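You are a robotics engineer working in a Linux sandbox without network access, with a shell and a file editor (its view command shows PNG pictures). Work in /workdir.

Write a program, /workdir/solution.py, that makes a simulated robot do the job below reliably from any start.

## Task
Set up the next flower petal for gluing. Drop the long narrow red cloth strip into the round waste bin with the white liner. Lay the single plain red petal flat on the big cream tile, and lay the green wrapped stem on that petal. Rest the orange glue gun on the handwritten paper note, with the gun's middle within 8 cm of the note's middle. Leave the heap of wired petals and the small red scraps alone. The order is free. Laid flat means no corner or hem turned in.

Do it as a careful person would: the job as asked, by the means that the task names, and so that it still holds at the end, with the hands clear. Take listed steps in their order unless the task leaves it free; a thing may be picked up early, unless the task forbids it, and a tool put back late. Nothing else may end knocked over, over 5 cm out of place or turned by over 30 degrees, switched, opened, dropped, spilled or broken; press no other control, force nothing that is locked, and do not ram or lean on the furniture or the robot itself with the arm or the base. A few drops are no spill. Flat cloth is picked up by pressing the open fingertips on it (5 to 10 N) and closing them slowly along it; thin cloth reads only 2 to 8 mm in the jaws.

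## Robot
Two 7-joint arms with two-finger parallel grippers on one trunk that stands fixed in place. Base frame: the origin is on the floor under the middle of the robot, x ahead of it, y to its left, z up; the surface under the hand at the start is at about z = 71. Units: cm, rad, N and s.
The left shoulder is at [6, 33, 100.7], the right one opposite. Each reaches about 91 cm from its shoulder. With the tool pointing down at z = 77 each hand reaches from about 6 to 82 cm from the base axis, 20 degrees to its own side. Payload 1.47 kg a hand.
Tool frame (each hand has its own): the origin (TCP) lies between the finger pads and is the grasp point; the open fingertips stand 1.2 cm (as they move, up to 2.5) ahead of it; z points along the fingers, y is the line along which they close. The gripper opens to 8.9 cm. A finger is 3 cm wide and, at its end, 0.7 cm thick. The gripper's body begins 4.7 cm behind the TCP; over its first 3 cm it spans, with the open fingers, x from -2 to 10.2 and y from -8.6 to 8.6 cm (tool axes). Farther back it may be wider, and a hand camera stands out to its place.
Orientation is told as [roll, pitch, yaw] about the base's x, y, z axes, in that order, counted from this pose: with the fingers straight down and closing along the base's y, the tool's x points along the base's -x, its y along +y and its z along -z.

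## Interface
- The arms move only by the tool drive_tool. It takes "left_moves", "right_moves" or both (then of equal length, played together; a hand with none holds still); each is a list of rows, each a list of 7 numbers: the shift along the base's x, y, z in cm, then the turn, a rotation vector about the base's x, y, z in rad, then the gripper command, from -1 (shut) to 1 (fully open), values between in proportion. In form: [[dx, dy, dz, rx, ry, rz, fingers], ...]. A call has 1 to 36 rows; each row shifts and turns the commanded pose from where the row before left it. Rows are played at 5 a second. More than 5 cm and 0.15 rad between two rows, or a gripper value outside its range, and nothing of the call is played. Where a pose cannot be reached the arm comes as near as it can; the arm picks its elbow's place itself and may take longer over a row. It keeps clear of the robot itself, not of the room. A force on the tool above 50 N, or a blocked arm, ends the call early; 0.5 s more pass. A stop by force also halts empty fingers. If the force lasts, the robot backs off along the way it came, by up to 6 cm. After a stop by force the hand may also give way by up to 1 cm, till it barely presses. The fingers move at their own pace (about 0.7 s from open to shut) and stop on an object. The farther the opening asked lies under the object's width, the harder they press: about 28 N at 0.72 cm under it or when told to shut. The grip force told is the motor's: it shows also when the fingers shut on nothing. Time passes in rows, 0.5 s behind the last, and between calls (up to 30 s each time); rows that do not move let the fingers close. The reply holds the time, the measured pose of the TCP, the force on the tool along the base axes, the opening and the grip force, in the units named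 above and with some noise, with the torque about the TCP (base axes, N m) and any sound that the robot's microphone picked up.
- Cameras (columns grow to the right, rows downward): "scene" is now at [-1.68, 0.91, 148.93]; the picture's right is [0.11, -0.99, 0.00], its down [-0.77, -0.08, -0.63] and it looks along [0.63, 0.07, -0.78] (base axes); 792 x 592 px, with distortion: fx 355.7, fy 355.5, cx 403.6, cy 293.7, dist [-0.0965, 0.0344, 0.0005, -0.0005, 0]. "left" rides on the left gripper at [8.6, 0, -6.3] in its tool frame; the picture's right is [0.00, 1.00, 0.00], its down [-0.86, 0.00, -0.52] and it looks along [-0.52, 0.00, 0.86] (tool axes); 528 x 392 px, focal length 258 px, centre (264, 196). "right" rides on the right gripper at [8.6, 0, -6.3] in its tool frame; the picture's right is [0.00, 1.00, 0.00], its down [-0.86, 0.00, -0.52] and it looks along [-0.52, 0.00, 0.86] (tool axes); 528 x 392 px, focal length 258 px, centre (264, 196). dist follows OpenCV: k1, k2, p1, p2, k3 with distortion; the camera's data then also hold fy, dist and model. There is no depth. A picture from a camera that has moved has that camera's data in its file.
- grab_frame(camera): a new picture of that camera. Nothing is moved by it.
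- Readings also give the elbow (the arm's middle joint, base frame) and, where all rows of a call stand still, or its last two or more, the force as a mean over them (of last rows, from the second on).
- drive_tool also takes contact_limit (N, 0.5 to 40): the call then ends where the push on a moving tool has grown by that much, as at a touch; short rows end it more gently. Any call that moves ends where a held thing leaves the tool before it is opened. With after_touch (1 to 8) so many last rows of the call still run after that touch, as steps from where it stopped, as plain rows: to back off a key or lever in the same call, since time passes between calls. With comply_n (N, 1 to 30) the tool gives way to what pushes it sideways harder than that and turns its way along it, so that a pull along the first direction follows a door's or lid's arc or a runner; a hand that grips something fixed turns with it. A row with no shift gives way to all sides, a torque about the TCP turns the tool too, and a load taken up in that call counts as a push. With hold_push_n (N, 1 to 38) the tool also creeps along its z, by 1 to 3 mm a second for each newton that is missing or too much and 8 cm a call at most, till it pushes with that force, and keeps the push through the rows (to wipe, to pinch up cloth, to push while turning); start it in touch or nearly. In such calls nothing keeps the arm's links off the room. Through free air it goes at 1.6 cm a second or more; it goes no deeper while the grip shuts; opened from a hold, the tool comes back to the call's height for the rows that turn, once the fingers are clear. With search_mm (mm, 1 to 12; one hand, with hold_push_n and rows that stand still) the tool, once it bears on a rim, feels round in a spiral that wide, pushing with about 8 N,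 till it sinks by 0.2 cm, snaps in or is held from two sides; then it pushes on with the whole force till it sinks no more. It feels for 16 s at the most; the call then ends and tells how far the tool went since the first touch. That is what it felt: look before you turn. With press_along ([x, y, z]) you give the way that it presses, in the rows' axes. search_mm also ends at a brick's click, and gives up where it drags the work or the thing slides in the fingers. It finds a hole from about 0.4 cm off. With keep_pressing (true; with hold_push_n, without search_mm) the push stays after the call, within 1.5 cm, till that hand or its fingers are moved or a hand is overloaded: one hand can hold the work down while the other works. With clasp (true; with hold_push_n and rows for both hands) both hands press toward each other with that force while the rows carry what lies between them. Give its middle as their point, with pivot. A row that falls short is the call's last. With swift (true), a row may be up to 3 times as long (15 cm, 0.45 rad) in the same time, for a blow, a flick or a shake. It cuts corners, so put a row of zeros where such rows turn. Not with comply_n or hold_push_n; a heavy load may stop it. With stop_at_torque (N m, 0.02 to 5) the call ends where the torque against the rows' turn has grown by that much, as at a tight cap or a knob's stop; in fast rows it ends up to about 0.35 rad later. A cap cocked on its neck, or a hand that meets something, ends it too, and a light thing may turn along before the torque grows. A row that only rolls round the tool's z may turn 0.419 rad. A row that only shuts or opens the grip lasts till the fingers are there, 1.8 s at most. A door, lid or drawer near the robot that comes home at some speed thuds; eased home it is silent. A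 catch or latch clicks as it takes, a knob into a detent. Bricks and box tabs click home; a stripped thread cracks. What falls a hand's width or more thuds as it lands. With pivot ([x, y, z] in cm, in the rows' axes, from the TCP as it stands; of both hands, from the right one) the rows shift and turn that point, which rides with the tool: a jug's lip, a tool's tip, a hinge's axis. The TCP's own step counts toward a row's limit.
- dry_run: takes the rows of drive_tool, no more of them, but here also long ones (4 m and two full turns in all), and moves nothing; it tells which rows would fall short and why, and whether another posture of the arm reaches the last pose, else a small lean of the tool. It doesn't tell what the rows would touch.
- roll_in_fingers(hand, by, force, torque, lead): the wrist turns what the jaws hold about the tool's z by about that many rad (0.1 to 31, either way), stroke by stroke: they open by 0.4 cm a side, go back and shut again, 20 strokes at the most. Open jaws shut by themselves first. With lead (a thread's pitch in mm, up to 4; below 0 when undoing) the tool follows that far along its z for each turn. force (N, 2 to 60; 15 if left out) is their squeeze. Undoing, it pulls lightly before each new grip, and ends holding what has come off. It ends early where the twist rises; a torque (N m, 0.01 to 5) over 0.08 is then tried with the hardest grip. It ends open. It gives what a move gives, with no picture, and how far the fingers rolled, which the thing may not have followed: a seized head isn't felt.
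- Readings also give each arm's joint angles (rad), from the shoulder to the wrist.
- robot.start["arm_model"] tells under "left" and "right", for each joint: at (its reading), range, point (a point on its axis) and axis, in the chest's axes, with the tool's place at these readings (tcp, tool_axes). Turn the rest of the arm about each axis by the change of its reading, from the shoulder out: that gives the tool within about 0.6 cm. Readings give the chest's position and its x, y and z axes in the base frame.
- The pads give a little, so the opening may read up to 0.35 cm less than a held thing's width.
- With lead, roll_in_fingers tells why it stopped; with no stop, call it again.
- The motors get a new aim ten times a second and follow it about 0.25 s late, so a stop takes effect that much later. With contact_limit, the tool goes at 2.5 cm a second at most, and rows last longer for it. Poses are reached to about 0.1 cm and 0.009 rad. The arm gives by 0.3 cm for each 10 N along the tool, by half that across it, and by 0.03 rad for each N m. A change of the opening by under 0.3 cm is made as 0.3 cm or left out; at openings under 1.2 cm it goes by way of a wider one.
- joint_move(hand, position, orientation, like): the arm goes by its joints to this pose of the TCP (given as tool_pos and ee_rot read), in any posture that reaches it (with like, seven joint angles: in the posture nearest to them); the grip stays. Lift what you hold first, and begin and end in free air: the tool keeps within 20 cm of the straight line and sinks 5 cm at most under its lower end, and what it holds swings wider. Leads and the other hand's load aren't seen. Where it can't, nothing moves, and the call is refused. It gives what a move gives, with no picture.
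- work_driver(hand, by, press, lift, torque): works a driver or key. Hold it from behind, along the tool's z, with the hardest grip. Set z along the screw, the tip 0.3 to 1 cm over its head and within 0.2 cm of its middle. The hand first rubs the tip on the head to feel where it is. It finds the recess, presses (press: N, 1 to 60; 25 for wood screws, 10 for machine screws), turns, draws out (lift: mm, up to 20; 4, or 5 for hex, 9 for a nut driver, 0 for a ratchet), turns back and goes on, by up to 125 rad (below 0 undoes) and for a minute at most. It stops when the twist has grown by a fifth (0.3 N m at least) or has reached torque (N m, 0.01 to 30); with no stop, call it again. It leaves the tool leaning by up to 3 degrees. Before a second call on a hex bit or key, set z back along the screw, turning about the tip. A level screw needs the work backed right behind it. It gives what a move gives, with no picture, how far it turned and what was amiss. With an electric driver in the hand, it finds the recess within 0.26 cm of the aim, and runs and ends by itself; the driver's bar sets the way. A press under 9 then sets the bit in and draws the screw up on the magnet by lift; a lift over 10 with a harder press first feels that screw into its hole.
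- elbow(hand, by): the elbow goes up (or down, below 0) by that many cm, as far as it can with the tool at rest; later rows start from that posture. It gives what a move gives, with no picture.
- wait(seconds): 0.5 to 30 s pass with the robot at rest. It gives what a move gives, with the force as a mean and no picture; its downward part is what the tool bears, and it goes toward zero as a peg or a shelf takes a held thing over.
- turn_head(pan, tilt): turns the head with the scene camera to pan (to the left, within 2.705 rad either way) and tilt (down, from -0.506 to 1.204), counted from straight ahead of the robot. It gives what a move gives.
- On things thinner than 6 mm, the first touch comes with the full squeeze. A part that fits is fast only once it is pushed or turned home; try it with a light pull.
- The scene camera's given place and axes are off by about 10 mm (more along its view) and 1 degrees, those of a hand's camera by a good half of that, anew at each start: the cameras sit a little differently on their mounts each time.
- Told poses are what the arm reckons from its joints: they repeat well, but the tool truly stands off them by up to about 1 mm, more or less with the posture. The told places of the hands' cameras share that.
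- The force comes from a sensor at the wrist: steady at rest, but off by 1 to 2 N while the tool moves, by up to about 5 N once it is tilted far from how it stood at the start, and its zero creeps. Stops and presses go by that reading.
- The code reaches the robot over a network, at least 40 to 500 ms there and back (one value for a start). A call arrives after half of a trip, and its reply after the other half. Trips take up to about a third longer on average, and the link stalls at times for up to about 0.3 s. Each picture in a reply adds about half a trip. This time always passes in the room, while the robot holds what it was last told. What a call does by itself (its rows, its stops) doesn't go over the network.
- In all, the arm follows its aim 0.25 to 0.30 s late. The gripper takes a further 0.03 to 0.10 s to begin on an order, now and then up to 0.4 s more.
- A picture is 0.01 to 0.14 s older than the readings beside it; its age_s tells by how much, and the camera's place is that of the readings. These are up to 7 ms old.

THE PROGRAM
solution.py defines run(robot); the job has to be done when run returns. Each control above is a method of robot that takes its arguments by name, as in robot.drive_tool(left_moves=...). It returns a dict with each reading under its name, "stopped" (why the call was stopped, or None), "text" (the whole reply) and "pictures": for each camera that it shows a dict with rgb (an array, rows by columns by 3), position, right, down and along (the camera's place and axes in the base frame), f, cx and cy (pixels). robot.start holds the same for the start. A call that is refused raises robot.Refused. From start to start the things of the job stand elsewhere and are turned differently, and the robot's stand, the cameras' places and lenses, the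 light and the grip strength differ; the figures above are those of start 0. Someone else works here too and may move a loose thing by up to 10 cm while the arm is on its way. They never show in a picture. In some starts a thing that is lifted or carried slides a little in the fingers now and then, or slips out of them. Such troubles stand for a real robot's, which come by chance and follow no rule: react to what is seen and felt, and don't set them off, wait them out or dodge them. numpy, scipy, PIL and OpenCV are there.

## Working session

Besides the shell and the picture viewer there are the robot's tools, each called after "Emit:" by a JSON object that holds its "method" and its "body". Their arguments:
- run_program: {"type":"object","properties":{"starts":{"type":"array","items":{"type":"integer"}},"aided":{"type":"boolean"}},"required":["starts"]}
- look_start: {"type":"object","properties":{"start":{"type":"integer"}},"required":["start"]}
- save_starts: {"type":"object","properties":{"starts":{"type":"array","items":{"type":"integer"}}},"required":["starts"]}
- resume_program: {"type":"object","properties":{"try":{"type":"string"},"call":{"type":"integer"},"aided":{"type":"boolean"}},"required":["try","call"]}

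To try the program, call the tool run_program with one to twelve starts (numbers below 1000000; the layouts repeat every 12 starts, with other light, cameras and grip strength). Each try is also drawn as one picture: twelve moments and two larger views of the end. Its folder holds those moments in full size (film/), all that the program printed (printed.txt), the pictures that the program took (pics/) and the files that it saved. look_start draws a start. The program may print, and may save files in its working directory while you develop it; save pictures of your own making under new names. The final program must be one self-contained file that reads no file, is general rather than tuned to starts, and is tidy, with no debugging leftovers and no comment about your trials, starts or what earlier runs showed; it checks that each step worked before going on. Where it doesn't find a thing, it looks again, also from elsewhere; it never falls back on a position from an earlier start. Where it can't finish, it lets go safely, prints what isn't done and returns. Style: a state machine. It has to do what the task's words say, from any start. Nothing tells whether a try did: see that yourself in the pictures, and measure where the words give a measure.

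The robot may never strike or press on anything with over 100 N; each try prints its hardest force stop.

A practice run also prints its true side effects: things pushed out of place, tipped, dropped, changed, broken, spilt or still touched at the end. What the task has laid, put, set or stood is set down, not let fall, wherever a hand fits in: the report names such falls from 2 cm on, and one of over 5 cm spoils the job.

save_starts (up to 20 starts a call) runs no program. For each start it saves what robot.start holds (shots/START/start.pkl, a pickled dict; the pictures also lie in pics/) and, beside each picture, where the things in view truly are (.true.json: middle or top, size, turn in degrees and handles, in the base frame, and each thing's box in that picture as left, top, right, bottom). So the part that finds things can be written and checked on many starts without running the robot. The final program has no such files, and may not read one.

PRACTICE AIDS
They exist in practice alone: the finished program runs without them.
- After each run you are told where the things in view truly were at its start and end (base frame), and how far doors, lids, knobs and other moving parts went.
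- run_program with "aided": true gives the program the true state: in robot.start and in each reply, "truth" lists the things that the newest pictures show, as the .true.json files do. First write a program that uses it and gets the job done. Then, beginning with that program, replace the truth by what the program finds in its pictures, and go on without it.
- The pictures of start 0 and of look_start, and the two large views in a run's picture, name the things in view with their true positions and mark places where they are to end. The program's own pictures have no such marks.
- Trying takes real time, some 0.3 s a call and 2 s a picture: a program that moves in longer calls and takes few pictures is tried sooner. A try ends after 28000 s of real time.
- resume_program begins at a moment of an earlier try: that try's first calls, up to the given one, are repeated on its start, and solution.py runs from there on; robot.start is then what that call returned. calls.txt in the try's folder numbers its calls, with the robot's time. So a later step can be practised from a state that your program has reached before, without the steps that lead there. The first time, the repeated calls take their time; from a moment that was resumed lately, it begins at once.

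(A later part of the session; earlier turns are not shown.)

View /workdir/tmp/m.png

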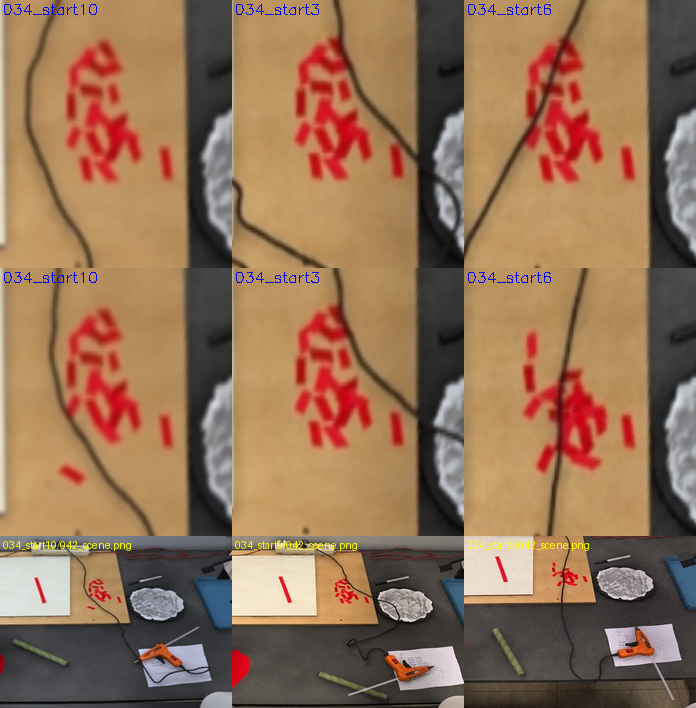

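```bash
cd /workdir; cat build.sh; wc -l src/*.py; cat src/d_job.py
```

```text
#!/bin/sh
# build.sh [dev [python line]] -> solution.py (dev adds the tracing wrapper)
cd /workdir
cat src/a_head.py src/b_see.py src/c_arm.py src/d_job.py > per.py
cp per.py solution.py
python3 lint.py solution.py
[ -n "$2" ] && echo "$2" >> solution.py
[ -n "$1" ] && cat src/z_$1.py >> solution.py
exit 0
  114 src/a_head.py
  262 src/b_see.py
  232 src/c_arm.py
  696 src/d_job.py
  104 src/z_dev.py
   16 src/z_x1.py
   14 src/z_x2.py
   13 src/z_x3.py
   16 src/z_x4.py
 1467 total
# ---------------------------------------------------------------- planning

FINDERS = {"bin": find_bin, "note": find_note, "gun": find_gun,
           "tile": find_tile, "petal": find_petal, "stem": find_stem}
NEEDS = {"strip": ("strip", "bin"), "petal": ("petal", "tile"),
         "stem": ("stem", "petal", "tile"), "gun": ("gun", "note")}


def find_near(view, name, near):
    """A thing that a close view shows not far from where it is expected, or None."""
    if name == "petal":                         # the heap is as red, but lies farther off
        place = find_petal(view, distance(view.grid, near) > 14)
    else:
        place = FINDERS[name](view)
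    return place if place and distance(place.xy, near) < 12 else None


def height_error(view, find, most):
    """How much lower than told a camera sits, judged by the size of a thing that it shows."""
    places = {height: find(view.raised(height)) for height in np.linspace(-most, most, 9)}
    matches = {height: place.match for height, place in places.items()
               if place and place.match > 0.8}
    return max(matches, key=matches.get, default=0.0)


def tile_margin(tile, points):
    """How far points lie inside the tile's edge."""
    return TILE_SIDE / 2 - np.abs(tile.to_own(points)).max(axis=-1)


def has_strayed(note, home, most_shift=3.0, most_turn=0.3):
    return (distance(note.xy, home.xy) > most_shift
            or abs(wrapped(note.turn - home.turn, np.pi)) > most_turn)


def carried_along(thing, support, goal):
    """Where a thing comes to lie when the sheet under it is slid to a goal."""
    turn = wrapped(goal.turn - support.turn, np.pi)
    return Place(goal.xy + turned(thing.xy - support.xy, turn), thing.turn + turn)


def slack_turn(gun, xy):
    """The gun's turn at another place that leaves its cord untwisted.

    The stiff cord comes from behind the bench and turns the gun back if it is set down in
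    another way than by a swing about the plug.
    """
    return gun.turn + wrapped(bearing(xy - PLUG) - bearing(gun.xy - PLUG))


def unwound(gun, note):
    """The gun turned so that a cord that curls round it toward the note will not lie under it."""
    twist = wrapped(bearing(gun.xy - PLUG) - (gun.turn + np.pi / 2))
    curls = abs(twist) < 1.9 and twist * (gun.xy[1] - note.xy[1]) > 0
    return gun._replace(turn=gun.turn + twist) if curls else gun


def awkwardness(arm, gun, rest, room):
    """What speaks against a place for the gun: twist, tight room and the arm's reach."""
    twist = rest.turn - slack_turn(gun, rest.xy)
    parts = np.vstack([GUN_OUTLINE, GUN_STICK])
    nearest_x = np.array([Place(rest.xy, rest.turn - share * twist).to_base(parts)[:, 0].min()
                          for share in (0.0, 0.5, 1.0)])
    stretch = arm.range_to(rest.to_base(GUN_GRIP))
    return (8 * abs(twist) + np.maximum(0, PLATFORM_X + 3.5 - nearest_x).sum()
            + 2 * max(0, 2 - room(rest.to_base(parts)).min())
            + 5 * max(0, NEAREST_REACH - stretch, stretch - UPRIGHT_REACH))


def plan_gun(arm, gun, note, home, room):
    """A place for the gun on the note that is also good once a strayed note is home again."""
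    options = []
    for offset in np.vstack([(0, 0), circle(2.0, 8), circle(3.5, 16), circle(5.0, 24)]):
        xy = note.xy + offset
        for twist in np.radians(np.arange(-60, 61, 5)):
            rest = Place(xy, slack_turn(gun, xy) + twist)
            cost = 0.08 * offset @ offset + 0.7 * abs(xy[1] - gun.xy[1])    # spare the cord's swing
            cost += awkwardness(arm, gun, rest, room)
            if has_strayed(note, home):
                cost += 0.5 * awkwardness(arm, gun, carried_along(rest, note, home), room)
            options.append((cost, rest))
    return min(options, key=lambda option: option[0])[1]


def plan_return(arm, gun, note, home, room):
    """Where to slide the note: home or nearly, and so that the gun on it lies well."""
    def cost(goal):
        return (0.6 * distance(goal.xy, home.xy) ** 2 + 60 * (goal.turn - home.turn) ** 2
                + awkwardness(arm, gun, carried_along(gun, note, goal), room))

    offsets = np.vstack([(0, 0), circle(1.0, 8), circle(2.0, 12)])
    return min((Place(home.xy + offset, home.turn + turn) for offset in offsets
                for turn in np.linspace(-0.15, 0.15, 7)), key=cost)


def plan_press(arm, view, gun, note, goal):
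    """A place and an opening at which both fingertips find bare paper, wide apart by the gun."""
    covered = view.opened(~view.pale, 0.15) | view.polygon(gun.to_base(GUN_STICK))
    bare = view.depth_in(view.polygon(note.to_base(NOTE.outline)) & ~view.grown(covered, 0.6))
    axes = [np.arange(-side / 2, side / 2, 0.5) for side in NOTE_SIZE]
    spots = note.to_base(list(itertools.product(*axes)))
    ends = goal.xy + turned(spots - note.xy, wrapped(goal.turn - note.turn, np.pi))
    spots = spots[np.minimum(arm.range_to(spots), arm.range_to(ends)) > NEAREST_REACH]
    options = []
    for turn, opening in itertools.product(np.arange(0, np.pi, 0.2), (2.0, 4.0, 6.0, 8.0)):
        tips = turned([*rectangle(FINGER_WIDTH, opening + 0.7), *rectangle(0, opening + 0.7)], turn)
        margins = view.sample(bare, spots[:, None] + tips).min(axis=1)
        merits = opening + 3 * np.minimum(margins, 1.5) - distance(spots, gun.xy)
        options += [(merit, Place(spot, turn), opening)
                    for spot, margin, merit in zip(spots, margins, merits) if margin > 0.5]
    if not options:
        raise Setback("there is no bare paper to press on")
    return max(options, key=lambda option: option[0])[1:]


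def plan_petal(arm, tile, room):
    """The place in reach that leaves the petal the most room on the tile."""
    axis = np.arange(-10, 10.1, 0.5)
    spots = tile.to_base(list(itertools.product(axis, axis)))
    clearance = np.minimum(tile_margin(tile, spots), room(spots))
    beyond = np.maximum(arm.range_to(spots) - (UPRIGHT_REACH - 0.5), 0)
    xy = spots[(np.minimum(clearance, 14) - 5 * beyond - 0.02 * arm.range_to(spots)).argmax()]
    outward = bearing(xy - arm.shoulder)
    for swing in (0.0, 0.8, 1.2, 1.6):
        place = Place(xy, outward + swing)
        if arm.range_to(place.to_base(PETAL_GRIP)) <= UPRIGHT_REACH:
            break
    return place


def best_grip(view, blocked, opening, options, misses):
    """Of (grip, cost) options, the one with the most room for the fingers as they close.

    Places where a grip has come up wrong before are shunned.
    """
    clearance = np.minimum(view.depth_in(~blocked), 2.0)
    sweep = list(itertools.product(np.linspace(-1, 1, 5) * FINGER_WIDTH / 2,
                                   np.linspace(-1, 1, 13) * (opening / 2 + 0.7)))

    def merit(option):
        grip, cost = option
        room = view.sample(clearance, grip.to_base(sweep))
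        return room.min() + room.mean() - cost - sum(distance(grip.xy, xy) < 2.5 for xy in misses)

    return max(options, key=merit)[0]


def plan_strip_grip(arm, view, near, misses):
    """Where to pinch the strip: in reach, and clear of the cord, of edges and of other things."""
    patch = min(narrow_patches(view, view.reddish), default=None,
                key=lambda patch: distance(grip_on_strip(patch, arm.shoulder).xy, near))
    if patch is None or distance(patch.points, near).min() > 6:
        raise Setback("the strip is not where it was")
    options = []
    for inset in STRIP_INSET + np.arange(-1, 11):
        grip = grip_on_strip(patch, arm.shoulder, inset)
        beyond = max(arm.range_to(grip.xy) - LEANING_REACH + 1, 0)
        options.append((grip, 0.05 * abs(inset - STRIP_INSET) + 3 * beyond))
    others = view.cord() | view.red | view.green | view.opened(view.orange, 0.4)
    return best_grip(view, others & ~view.grown(patch.mask, 0.4), arm.opening, options, misses)


def plan_petal_grip(arm, view, petal, misses):
    """Where to pinch the petal: on bare cloth, and best a little toward its scalloped edge."""
    spots = petal.to_base(list(itertools.product(np.arange(-3.5, 4.6), np.arange(-4, 4.1))))
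    costs = (0.3 * distance(spots, petal.to_base(PETAL_GRIP))
             + np.maximum(arm.range_to(spots) - UPRIGHT_REACH - 1, 0) / 2)
    options = [(Place(spot, petal.turn), cost) for spot, cost in zip(spots, costs)]
    return best_grip(view, ~view.red, arm.opening, options, misses)


def plan_stem_grip(arm, view, stem, misses):
    """Where to take the stem clear of the cord, and the end that the cord lies over, if any."""
    along, across = np.moveaxis(stem.to_own(view.grid), 2, 0)
    shadow = np.abs(np.abs(across) - 1.3) < 0.6     # along its sides, and much like the cord
    cord = view.cord() & ~shadow
    crossings = along[cord & (np.abs(across) < 0.4) & (np.abs(along) < STEM_LENGTH / 2 - 0.6)]
    spots = np.arange(-6.5, 6.6, 0.5)
    costs = 0.15 * np.abs(spots)
    if crossings.size:
        first, last = crossings.min(), crossings.max()
        costs += 0.5 * np.maximum(0, 6 - np.maximum(first - spots, spots - last))
    options = [(Place(stem.to_base((x, 0)), stem.turn), cost) for x, cost in zip(spots, costs)]
    grip = best_grip(view, cord, arm.opening, options, misses)
    if crossings.size == 0:
        return grip, None
    side = np.sign(crossings.mean() - stem.to_own(grip.xy)[0])
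    return grip, stem.to_base((side * STEM_LENGTH / 2, 0))


def plan_release(arm, stem, hand, goal):
    """Where the hand that holds the stem lets go, to leave it on a goal either way round."""
    options = []
    for turn in goal.turn + np.array([0, np.pi]):
        spot = Place(goal.xy, turn).to_base(stem.to_own(hand.xy))
        middle = arm.middle_yaw(spot)
        swing = wrapped(hand.turn + turn - stem.turn - middle)
        beyond = max(arm.range_to(spot) - UPRIGHT_REACH, 0)
        cost = 2 * beyond + abs(swing) + 10 * (abs(swing) > 2.8)
        options.append((cost, Place(spot + beyond * heading(middle), middle + swing)))
    return min(options, key=lambda option: option[0])[1]


def plan_stem_aside(view, tile):
    """A free place for the stem on the table in front of the tile."""
    clearance = view.depth_in(~(view.coloured | view.pale | view.cord()))
    spots = tile.xy + list(itertools.product(np.arange(-46, -33, 2), np.arange(-20, 13, 2)))
    places = [Place(spot, turn) for spot in spots for turn in (0.0, np.pi / 2)]
    return max(places, key=lambda place: view.sample(clearance, place.to_base(STEM_AXIS)).min())


# ---------------------------------------------------------------- the job

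class Job:
    """The state machine. Each state is a method that returns the next one."""

    def __init__(self, robot):
        self.robot = robot
        self.left, self.right = Arm(robot, "left"), Arm(robot, "right")
        self.done = set()
        self.attempts = Counter()
        self.setbacks = 0
        self.head_error = None      # how much lower than told the head camera seems to sit
        self.overview = None        # the head camera's last map of the bench
        self.places = {}            # where that survey found the things
        self.clutter = None         # the heap and the scraps, on that map
        self.misses = []            # where the last grips came up wrong
        self.strip_let_go = False
        self.note_home = None       # where the note lay before the gun was first moved
        self.goal = None            # where the thing in hand is to go
        self.goal_view = None       # how that place looked beforehand
        self.release = None         # where, and at what yaw, the hand is to let go of it
        self.carry = LOW_CARRY      # how the gun is to get there

    def run(self):
        state = self.survey
        while state is not None:
            try:
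                state = state()
            except (Setback, self.robot.Refused) as trouble:
                print(f"Setback in {state.__name__}: {trouble}")
                self.setbacks += 1
                state = self.recover if self.setbacks <= MOST_SETBACKS else self.finish

    # ------------------------------------------------------------ looking

    def head_view(self, pan):
        self.robot.turn_head(pan=pan, tilt=0.95)
        picture = self.robot.grab_frame(camera="scene")["pictures"]["scene"]
        view = TopView(picture, *BENCH_CORNERS, TABLE_Z + 1.0, 4)
        if self.head_error is None:     # part of it is tilt, which tells less on near things
            self.head_error = 0.7 * height_error(view, find_tile, 7.0)
        return view.raised(self.head_error)

    def other_views(self):
        """The bench as it looks from elsewhere."""
        yield self.head_view(0.4)
        yield self.head_view(-0.4)
        for (x, lean), arm in itertools.product(((74, 0.55), (52, 0.2)), (self.right, self.left)):
            xy = np.array([x, 17.0 * arm.sign])
            arm.point_at(xy, TABLE_Z, arm.middle_yaw(xy), lean, back=38.0)
            picture = arm.picture()
            arm.park()
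            yield TopView(picture, *BENCH_CORNERS, TABLE_Z + 1.0, 4)

    def find_strip(self, view, clutter):
        """Where to take the strip: it is known by its shape, or as red that is out of place."""
        red = view.red
        if "bin" in self.places:
            red = red & (distance(view.grid, self.places["bin"].xy) > BIN_MOUTH_RADIUS)
        patch = find_whole_strip(view, red)
        if patch is None and clutter.any():
            in_reach = view.grid[..., 0] < SHOULDER[0] + LEANING_REACH
            strays = narrow_patches(view, red & in_reach & ~clutter)
            patch = max(strays, key=lambda stray: stray.area, default=None)
        return patch and grip_on_strip(patch, self.right.shoulder)

    def locate(self, view, names, clutter=None):
        clutter = np.zeros_like(view.seen) if clutter is None else clutter
        finders = {**FINDERS, "strip": lambda view: self.find_strip(view, clutter),
                   "petal": lambda view: find_petal(view, clutter)}
        for name in names:
            place = finders[name](view)
            if place and place.match >= self.places.get(name, place).match:
                self.places[name] = place
        alike = [name for name in ("bin", "note") if name in self.places]
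        if len(alike) == 2 and distance(self.places["bin"].xy, self.places["note"].xy) < 10:
            del self.places[min(alike, key=lambda name: self.places[name].match)]

    def note_clutter(self):
        """Remember the red cloth that is neither the strip nor the petal."""
< truncated lines 312-387 >
... let go over the bin, and nowhere else to be seen
        self.reopen_disturbed()
        return self.choose

    def reopen_disturbed(self):
        """Take steps up again whose result no longer holds."""
        gun, note, tile, petal, stem = map(self.places.get,
                                           ("gun", "note", "tile", "petal", "stem"))
        if gun and note and distance(gun.xy, note.xy) > 7.5:
            self.done.discard("gun")
        if petal and tile and tile_margin(tile, petal.to_base(PETAL.outline)).min() < -1.5:
            self.done -= {"petal", "stem"}
        if stem and petal and distance(stem.xy, petal.xy) > 6.0:
            self.done.discard("stem")

    def stem_in_the_way(self):
        """Whether the stem lies on the tile or on the petal before the petal is laid."""
        if "stem" not in self.places:
            return False
        axis = self.places["stem"].to_base(STEM_AXIS)
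        return (tile_margin(self.places["tile"], axis).max() > 2.0
                or distance(axis, self.places["petal"].xy).min() < 7.0)

    def choose(self):
        first_states = {"strip": self.take_strip, "petal": self.take_petal,
                        "stem": self.take_stem, "gun": self.take_gun}
        for step, state in first_states.items():
            if step in self.done or self.attempts[step] >= ATTEMPTS_PER_STEP:
                continue
            if step == "stem" and "petal" not in self.done:
                continue
            if all(name in self.places for name in NEEDS[step]):
                self.attempts[step] += 1
                return self.take_stem if step == "petal" and self.stem_in_the_way() else state
        return self.finish

    def recover(self):
        self.left.put_back()
        self.right.put_back()
        return self.survey

    def finish(self):
        for arm in (self.left, self.right):
            try:
                arm.put_back()
            except (Setback, self.robot.Refused) as trouble:
                print(f"The {arm.side} hand could not get clear: {trouble}")
        for step, words in STEPS.items():
            print(f"{'Done' if step in self.done else 'NOT DONE'}: {words}")

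    # ------------------------------------------------------------ the strip

    def take_strip(self):
        self.strip_let_go = False
        if self.right.range_to(self.places["strip"].xy) > LEANING_REACH + 2:
            return self.fetch_strip_nearer
        self.goal, self.goal_view = self.aim_twice(self.right, "bin", self.places["bin"].xy, TILE_Z)
        if not self.pinch_strip(self.right):
            return self.fetch_strip_nearer
        return self.drop_strip

    def pinch_strip(self, arm):
        """Pinch the strip and lift it; tells whether it was in this arm's reach."""
        near = self.places["strip"]
        z = self.surface_z(near.xy)
        arm.opening = 3.5
        yaw, lean = arm.stance(near)
        arm.point_at(near.xy, z, yaw, max(lean, 0.3))
        view = arm.look(near.xy, z)
        grip = plan_strip_grip(arm, view, near.xy, self.misses)
        if arm.range_to(grip.xy) > LEANING_REACH:
            return False
        yaw, lean = arm.stance(grip)
        arm.point_at(grip.xy, z, yaw, lean, back=7.0)
        self.confirm(arm, "strip", "red", grip.xy, view)
        self.misses.append(grip.xy)
        arm.pinch(grip.xy, z, yaw, lean)
        arm.check_load("strip")
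        arm.move(arm.position + (*4 * np.sin(lean) * heading(yaw), 13), pace=1.5)
        arm.check_load("strip")
        self.misses.clear()
        return True

    def fetch_strip_nearer(self):
        """The left hand lays the strip on the tile's corner that the right hand reaches best."""
        arm = self.left
        self.right.park()
        if "tile" not in self.places or not self.pinch_strip(arm):
            raise Setback("neither hand reaches the strip")
        spot = Place(self.places["tile"].xy - (12.0, 10.0), 0.0)
        arm.move([*spot.xy + (6.0, 0.0), CLEAR_Z], lean=0.4, pace=2.0)
        arm.move([*spot.xy, TILE_Z + 4.5], *arm.stance(spot), pace=1.0)
        arm.set_down(TILE_Z + 1.0)
        arm.rise_to(CLEAR_Z)
        return self.survey

    def drop_strip(self):
        arm, middle = self.right, self.goal.xy
        if arm.position[1] > middle[1] + 25:    # go round the scraps, not over them
            arm.move([middle[0] - 12, middle[1] + 22, CLEAR_Z], lean=0.0, pace=2.0)
        yaw = arm.middle_yaw(middle)
        over = middle + 1.5 * heading(yaw)      # the long end hangs out under the camera
        arm.move([*over, CLEAR_Z], yaw, 0.0, pace=2.0)
        arm.check_load("strip")
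        arm.move([*over, TILE_Z + 4.0], pace=1.5)
        arm.check_load("strip")
        arm.work_fingers([5.0] * 6)
        arm.taken_at = None
        self.strip_let_go = True
        arm.rise_to(CLEAR_Z)
        return self.check_strip

    def check_strip(self):
        """There is more red in the bin than before, and none hangs over its rim."""
        arm, middle, before = self.right, self.goal.xy, self.goal_view
        arm.point_at(middle, TILE_Z, arm.middle_yaw(middle) - np.pi / 2)
        after = before.renewed(arm.picture())
        radius = distance(after.grid, middle)
        fresh = after.coloured & ~before.grown(before.coloured, 0.4) & before.seen
        on_rim = fresh & after.red & (np.abs(radius - LINER_RADIUS) < 1.5)
        if after.area(fresh & (radius < BIN_MOUTH_RADIUS)) < 0.5 or after.area(on_rim) > 1.0:
            raise Setback("the strip is not seen to lie in the bin")
        self.done.add("strip")
        return self.survey

    # ------------------------------------------------------------ the petal

    def take_petal(self):
        arm, near = self.left, self.places["petal"].xy
        z = self.surface_z(near)
        arm.opening = FULL_OPENING
        front = self.places["tile"].xy - (11.0, 0.0)
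        arm.point_at(front, TILE_Z, arm.middle_yaw(front), 0.3, back=27.0)
        tile = self.identify(arm.look(front, TILE_Z, radius=33), "tile", self.places["tile"].xy)
        overview = self.overview
        self.goal = plan_petal(arm, tile, self.room_around(overview.cord(), "tile", tile))
        arm.opening = 3.0
        look = self.aim_twice if arm.range_to(near) < UPRIGHT_REACH - 5 else self.aim
        petal, view = look(arm, "petal", near, z)
        grip = plan_petal_grip(arm, view, petal, self.misses)
        yaw, lean = arm.stance(grip, UPRIGHT_REACH + 1)
        arm.point_at(grip.xy, z, yaw, lean, back=15.0)
        arm.point_at(grip.xy, z, yaw, lean, back=6.5)
        self.confirm(arm, "petal", "red", grip.xy, view)
        self.misses.append(grip.xy)
        arm.pinch(grip.xy, z, yaw, lean)
        arm.check_load("petal")
        self.misses.clear()
        spot = self.goal.to_base(petal.to_own(grip.xy))
        yaw += self.goal.turn - petal.turn
        self.release = Place(spot, arm.middle_yaw(spot) + wrapped(yaw - arm.middle_yaw(spot)))
        return self.lay_petal

    def lay_petal(self):
        """Bring the petal down on a slant, so that it is drawn out as it meets the tile."""
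        arm, spot, yaw = self.left, self.release.xy, self.release.turn
        high = TILE_Z + 11.0
        arm.move([*arm.position[:2], high], pace=1.5)
        arm.check_load("petal")
        arm.move([*spot + 4.0 * heading(arm.middle_yaw(spot)), high], yaw, 0.0, pace=2.5)
        arm.check_load("petal")
        arm.move([*spot, TILE_Z + 3.6], pace=1.0)
        arm.check_load("petal")
        arm.set_down(TILE_Z + 1.5)
        return self.smooth_petal

    def smooth_petal(self):
        """Spread the fingertips over what is left of the fold."""
        arm = self.left
        for xy, opening in ((self.release.xy, 2.5), (self.goal.xy, 1.3)):
            arm.stroke_outward(xy, TILE_Z, opening)
        arm.rise_to(CLEAR_Z - 3, pace=1.5)
        return self.check_petal

    def inspect_petal(self, near):
        """Look at the petal on the tile; if it does not lie well, its step is open again."""
        self.left.opening = FULL_OPENING
        petal, view = self.aim(self.left, "petal", near, TILE_Z)
        fault = petal_fault(view, petal)
        if fault:
            self.done -= {"petal", "stem"}
            raise Setback(fault)
        return petal, view

    def check_petal(self):
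        self.inspect_petal(self.goal.xy)
        self.done.add("petal")
        return self.survey

    # ------------------------------------------------------------ the stem

    def take_stem(self):
        """Take the stem, to lay it on the petal or, before that is laid, out of the way."""
        arm, near = self.left, self.places["stem"].xy
        if "petal" in self.done:
            self.goal, self.goal_view = self.inspect_petal(self.places["petal"].xy)
        else:
            self.goal = plan_stem_aside(self.overview, self.places["tile"])
        z = self.surface_z(near)
        arm.opening = STEM_WIDTH + 2.0
        stem, view = self.aim(arm, "stem", near, z + STEM_WIDTH / 2)
        grip, covered_end = plan_stem_grip(arm, view, stem, self.misses)
        yaw, lean = arm.stance(grip, UPRIGHT_REACH + 1)
        arm.point_at(grip.xy, z, yaw, lean, back=15.0)
        arm.point_at(grip.xy, z, yaw, lean, back=7.5)
        self.confirm(arm, "stem", "green", grip.xy, view)
        self.misses.append(grip.xy)
        arm.grasp(grip.xy, self.surface_z(grip.xy), STEM_WIDTH)
        arm.check_load("stem")
        self.misses.clear()
        if covered_end is not None:
            arm.shed_cord(covered_end)
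        self.release = plan_release(arm, stem, Place(grip.xy, yaw), self.goal)
        return self.lay_stem

    def lay_stem(self):
        arm = self.left
        grip_height = TIP_CLEARANCE + fingertip_lead(STEM_WIDTH)
        high = TILE_Z + grip_height + 2.3
        arm.rise_to(high, pace=0.8)
        arm.check_load("stem")
        arm.move([*self.release.xy, high], self.release.turn, pace=1.5, contact_limit=12)
        arm.check_load("stem")
        if "petal" in self.done:
            self.confirm(arm, "petal", "red", self.goal.xy, self.goal_view)
        arm.set_down(self.surface_z(self.goal.xy) + grip_height - 0.6)
        arm.rise_to(CLEAR_Z - 3)
        return self.check_stem if "petal" in self.done else self.survey

    def check_stem(self):
        petal, view = self.inspect_petal(self.goal.xy)
        stem = find_stem(view.raised(STEM_WIDTH / 2))
        if stem is None or distance(stem.xy, petal.xy) > 4.5:
            raise Setback("the stem does not lie on the petal")
        self.done.add("stem")
        return self.survey

    # ------------------------------------------------------------ the glue gun

    def room_for_gun(self, note):
        overview = self.overview
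        behind = overview.grid[..., 0] > self.places["note"].xy[0]
        blocked = behind & overview.coloured & ~overview.grown(overview.orange, 2) | overview.green
        if "bin" in self.places:
            blocked |= distance(overview.grid, self.places["bin"].xy) < BIN_RADIUS
        return self.room_around(overview.opened(blocked, 0.5), "note", note)

    def view_note(self, near):
        """The note, the gun if it lies there, and the view that shows them."""
        self.right.opening = FULL_OPENING
        note, view = self.aim(self.right, "note", near, TABLE_Z)
        gun = find_gun(view.raised(GUN_THICKNESS / 2))
        return note, gun if gun and distance(gun.xy, note.xy) < 6.5 else None, view

    def take_gun(self):
        arm = self.right
        note, gun, view = self.view_note(self.places["note"].xy)
        home = self.note_home or note
        if gun and has_strayed(note, home):
            return self.return_note
        arm.opening = HANDLE_WIDTH + 2.6
        near = self.places["gun"].xy
        z = self.surface_z(near) + GUN_THICKNESS / 2
        gun, view = self.aim_twice(arm, "gun", near, z)
        arched = (distance(gun.xy, note.xy) > 24
                  and cord_across(self.overview, near, self.places["note"].xy))
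        self.carry = ARCHED_CARRY if arched else LOW_CARRY
        rest = plan_gun(arm, unwound(gun, note) if arched else gun, note, home,
                        self.room_for_gun(note))
        grip, swing = gun.to_base(GUN_GRIP), wrapped(rest.turn - gun.turn)
        halfway = (grip + rest.to_base(GUN_GRIP)) / 2
        yaw = arm.yaw_across(halfway, gun.turn + np.pi / 2 + swing / 2) - swing / 2
        self.goal = note
        self.release = Place(rest.to_base(GUN_GRIP), yaw + swing)
        arm.point_at(grip, z, yaw, back=15.0)
        arm.point_at(grip, z, yaw, back=6.5)
        self.confirm(arm, "gun", "orange", grip, view)
        arm.grasp(grip, self.surface_z(grip), HANDLE_WIDTH)
        arm.check_load("gun")
        self.note_home = home
        return self.rest_gun

    def rest_gun(self):
        """Carry the gun low, or its cord sweeps the scraps.

        Where a bight of the cord would push the note, the gun is first lifted and turned
        until the bight is past it.
        """
        arm = self.right
        start, yaw = arm.position, arm.yaw
        for share, height in self.carry:
            xy = start[:2] + share * (self.release.xy - start[:2])
            arm.move([*xy, start[2] + height], yaw + min(2 * share, 1) * (self.release.turn - yaw),
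                     0.0, pace=1.5 if share else 0.8, contact_limit=12)
            arm.check_load("gun")
        arm.set_down(TABLE_Z + fingertip_lead(HANDLE_WIDTH) - 0.1)
        arm.rise_to(CLEAR_Z)
        return self.check_gun

    def return_note(self):
        """The cord may drag the note away; slide it home with the gun riding on it."""
        arm = self.right
        note, gun, view = self.view_note(self.places["note"].xy)
        if gun is None:
            raise Setback("the gun is no longer on the note")
        self.goal = plan_return(arm, gun, note, self.note_home, self.room_for_gun(note))
        start, arm.opening = plan_press(arm, view, gun, note, self.goal)
        end = carried_along(start, note, self.goal)
        offset = arm.yaw_across(start.xy, (start.turn + end.turn) / 2) - (start.turn + end.turn) / 2
        start, end = (place._replace(turn=place.turn + offset) for place in (start, end))
        arm.point_at(start.xy, TABLE_Z, start.turn, back=15.0)
        arm.slide_sheet(start, end)
        arm.rise_to(CLEAR_Z)
        return self.check_gun

    def check_gun(self):
        self.robot.wait(seconds=2.0)            # the cord may still pull the gun round
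        note, gun, _ = self.view_note(self.goal.xy)
        if gun is None:
            raise Setback("the gun is not near the note's middle")
        if gun.to_base(GUN_STICK)[:, 0].min() < PLATFORM_X + 0.8:
            raise Setback("the glue stick is too near the robot")
        if has_strayed(note, self.note_home, 3.5, 0.35):
            raise Setback("the note has been dragged out of place")
        self.done.add("gun")
        return self.survey


def run(robot):
    Job(robot).run()
```

```bash
cd /workdir; cat src/a_head.py; sed -n 305,392p src/d_job.py
```

```text
"""Set up the next flower petal for gluing.

A state machine surveys the bench with the head camera, picks the first step that is
not done, aims with a hand camera, does the step, checks it and surveys again.
The order is strip, petal, stem, glue gun. Units are cm, rad and N, in the base frame.
"""
import itertools
from collections import Counter, namedtuple

import cv2
import numpy as np
from scipy import ndimage, optimize
from scipy.spatial.transform import Rotation

# The robot.
SHOULDER = np.array([6.0, 33.0])    # the left one; the right one is opposite
UPRIGHT_REACH = 70.0                # from a shoulder, with the fingers straight down
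LEANING_REACH = 84.0
NEAREST_REACH = 24.0
PLATFORM_X = 16.0                   # front edge of the plate that the arms stand on
FULL_OPENING = 8.88
FINGER_WIDTH = 3.0
TIP_CLEARANCE = 0.5                 # over the surface, when a rigid thing is taken
GAPS = {"strip": (0.06, 1.0), "petal": (0.06, 1.0), "stem": (1.5, 2.2), "gun": (2.4, 3.7)}
PARKED_JOINTS = [-0.1, -0.4, 0.0, 2.27, 0.0, 1.26, -1.68]

# The bench.
BENCH_CORNERS = (14, -62), (108, 62)
TABLE_Z = 71.0
TILE_Z = 72.7
CLEAR_Z = 88.0                      # a hand at this height is clear of everything
PLUG = (108.0, 0.0)                 # roughly: the gun's cord comes from behind the bench
TILE_SIDE = 40.0
BIN_RADIUS = 10.6
LINER_RADIUS = 9.3
BIN_MOUTH_RADIUS = 7.5

# The things, each in its own axes about its middle.
STRIP_INSET = 3.8                   # from its nearer end to where it is best pinched
NOTE_SIZE = (19.8, 15.1)
STEM_LENGTH = 19.5
STEM_WIDTH = 2.1
STEM_AXIS = [(x, 0.0) for x in np.linspace(-0.5, 0.5, 11) * STEM_LENGTH]
PETAL_OUTLINE = [                   # x runs to the scalloped edge
    (0.3, -8.4), (-2.9, -7.3), (-9.0, -3.3), (-9.2, 0.9), (-7.5, 3.5), (-4.4, 6.4),
    (-1.2, 8.1), (1.7, 8.6), (2.9, 8.3), (4.3, 6.9), (7.8, 4.6), (8.3, 3.4),
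    (8.3, 0.0), (7.4, -1.6), (8.1, -3.7), (6.4, -4.9), (5.6, -6.7), (3.5, -8.0)]
PETAL_GRIP = (3.5, 0.0)
GUN_OUTLINE = [                     # the orange shell; x runs along the barrel to the nozzle
    (-5.8, 4.0), (-5.3, 4.45), (-3.3, 4.45), (-2.75, 4.0), (-2.7, -0.8), (-2.1, -2.2),
    (0.5, -2.7), (3.7, -3.6), (3.7, -5.1), (0.5, -5.7), (-6.2, -5.7), (-6.2, -3.1),
    (-5.45, -1.7)]
GUN_STICK = [(x, -4.25) for x in np.linspace(-23.3, -6.2, 12)]
GUN_GRIP = (-4.3, 3.3)              # low on the handle, away from the trigger and the switch
GUN_THICKNESS = 2.6
HANDLE_WIDTH = 3.0
LOW_CARRY = [(0.0, 3.3), (1.0, 3.3)]            # shares of the way, and heights there
ARCHED_CARRY = [(0.0, 20.0), (0.33, 20.0), (0.6, 17.0), (0.8, 11.0), (1.0, 4.5)]

STEPS = {
    "strip": "drop the strip into the bin",
    "petal": "lay the petal flat on the tile",
    "stem": "lay the stem on the petal",
    "gun": "rest the glue gun on the note",
}
ATTEMPTS_PER_STEP = 8
MOST_SETBACKS = 25


class Setback(Exception):
    """Something went wrong that a fresh look and another attempt may mend."""


# ---------------------------------------------------------------- geometry

def heading(angle):
    return np.array([np.cos(angle), np.sin(angle)])


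def bearing(vector):
    return float(np.arctan2(vector[1], vector[0]))


def turned(points, angle):
    cos, sin = np.cos(angle), np.sin(angle)
    return np.asarray(points, float) @ np.array([[cos, sin], [-sin, cos]])


def wrapped(angle, period=2 * np.pi):
    return (angle + period / 2) % period - period / 2


def distance(a, b):
    return np.linalg.norm(np.subtract(a, b), axis=-1)


def rectangle(length, width):
    return np.array([(-1, -1), (1, -1), (1, 1), (-1, 1)]) * (length / 2, width / 2)


def circle(radius, count):
    return radius * heading(np.arange(count) * 2 * np.pi / count).T


class Place(namedtuple("Place", "xy turn match", defaults=(1.0,))):
    """Where a thing lies, and how well it matched there."""

    def to_base(self, points):
        return self.xy + turned(points, self.turn)

    def to_own(self, points):
        return turned(np.subtract(points, self.xy), -self.turn)


            raise Setback(f"the {name} is not where it was")
        return place

    def sight(self, arm, name, near, z, yaw, lean=0.0):
        """Find a thing with a hand camera; returns its place and the view."""
        arm.point_at(near, z, yaw, lean)
        view = arm.look(near, z)
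        return self.identify(view, name, near), view

    def aim(self, arm, name, near, z):
        """Find a thing from straight above, and look again if it lies off to one side."""
        for _ in range(2):
            yaw, lean = arm.stance(Place(near, bearing(near - arm.shoulder)), UPRIGHT_REACH - 3)
            place, view = self.sight(arm, name, near, z, yaw, lean)
            if distance(place.xy, near) < 3.5:
                break
            near = place.xy
        return place, view

    def aim_twice(self, arm, name, near, z):
        """Find a thing from opposite sides, which also tells where the camera truly sits."""
        yaw = arm.middle_yaw(near) - arm.sign * np.pi / 2
        rough, view = self.sight(arm, name, near, z, yaw)
        arm.camera_shift[2] -= height_error(view, lambda v: find_near(v, name, rough.xy), 2.0)
        first, _ = self.sight(arm, name, rough.xy, z, yaw)
        second, view = self.sight(arm, name, first.xy, z, yaw + arm.sign * np.pi)
        error = turned((second.xy - first.xy) / 2, -arm.yaw)
        if distance(arm.camera_shift[:2], error) > 1.8:
            raise Setback(f"the {name} moved between two looks")
        arm.camera_shift[:2] -= error
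        shifted = view.picture["position"] + (*(first.xy - second.xy) / 2, 0)
        view = view.renewed({**view.picture, "position": shifted})
        return second._replace(xy=(first.xy + second.xy) / 2), view

    def confirm(self, arm, name, colour, xy, before):
        """From close by, make sure that a thing still lies as it did in an earlier view."""
        most = 0.12 if name == "gun" else 0.25      # the gun's switch leaves little play
        if changed_share(before, before.renewed(arm.picture()), colour, xy) > most:
            raise Setback(f"the {name} has moved")

    def room_around(self, blocked, name, place):
        """The clearance at points, from the overview brought into line with a closer look."""
        clearance = self.overview.depth_in(~blocked)
        shift = self.places[name].xy - place.xy
        return lambda points: self.overview.sample(clearance, points + shift)

    # ------------------------------------------------------------ choosing

    def survey(self):
        self.left.park()
        self.right.park()
        self.overview = self.head_view(0.0)
        self.places = {}
        self.locate(self.overview, [*FINDERS, "strip"], self.clutter)
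        self.note_clutter()
        missing = {name for step in STEPS if step not in self.done for name in NEEDS[step]
                   if name not in self.places}
        views = self.other_views()
        while missing and (view := next(views, None)):
            self.locate(view, missing)
            missing -= {name for name, place in self.places.items() if place.match > 0.7}
        if self.strip_let_go and "strip" not in self.places:
            self.done.add("strip")              # let go over the bin, and nowhere else to be seen
        self.reopen_disturbed()
        return self.choose

    def reopen_disturbed(self):
        """Take steps up again whose result no longer holds."""
        gun, note, tile, petal, stem = map(self.places.get,
                                           ("gun", "note", "tile", "petal", "stem"))
        if gun and note and distance(gun.xy, note.xy) > 7.5:
            self.done.discard("gun")
        if petal and tile and tile_margin(tile, petal.to_base(PETAL.outline)).min() < -1.5:
            self.done -= {"petal", "stem"}
        if stem and petal and distance(stem.xy, petal.xy) > 6.0:
            self.done.discard("stem")

    def stem_in_the_way(self):
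        """Whether the stem lies on the tile or on the petal before the petal is laid."""
        if "stem" not in self.places:
            return False
        axis = self.places["stem"].to_base(STEM_AXIS)
        return (tile_margin(self.places["tile"], axis).max() > 2.0
                or distance(axis, self.places["petal"].xy).min() < 7.0)

    def choose(self):
        first_states = {"strip": self.take_strip, "petal": self.take_petal,
                        "stem": self.take_stem, "gun": self.take_gun}
```

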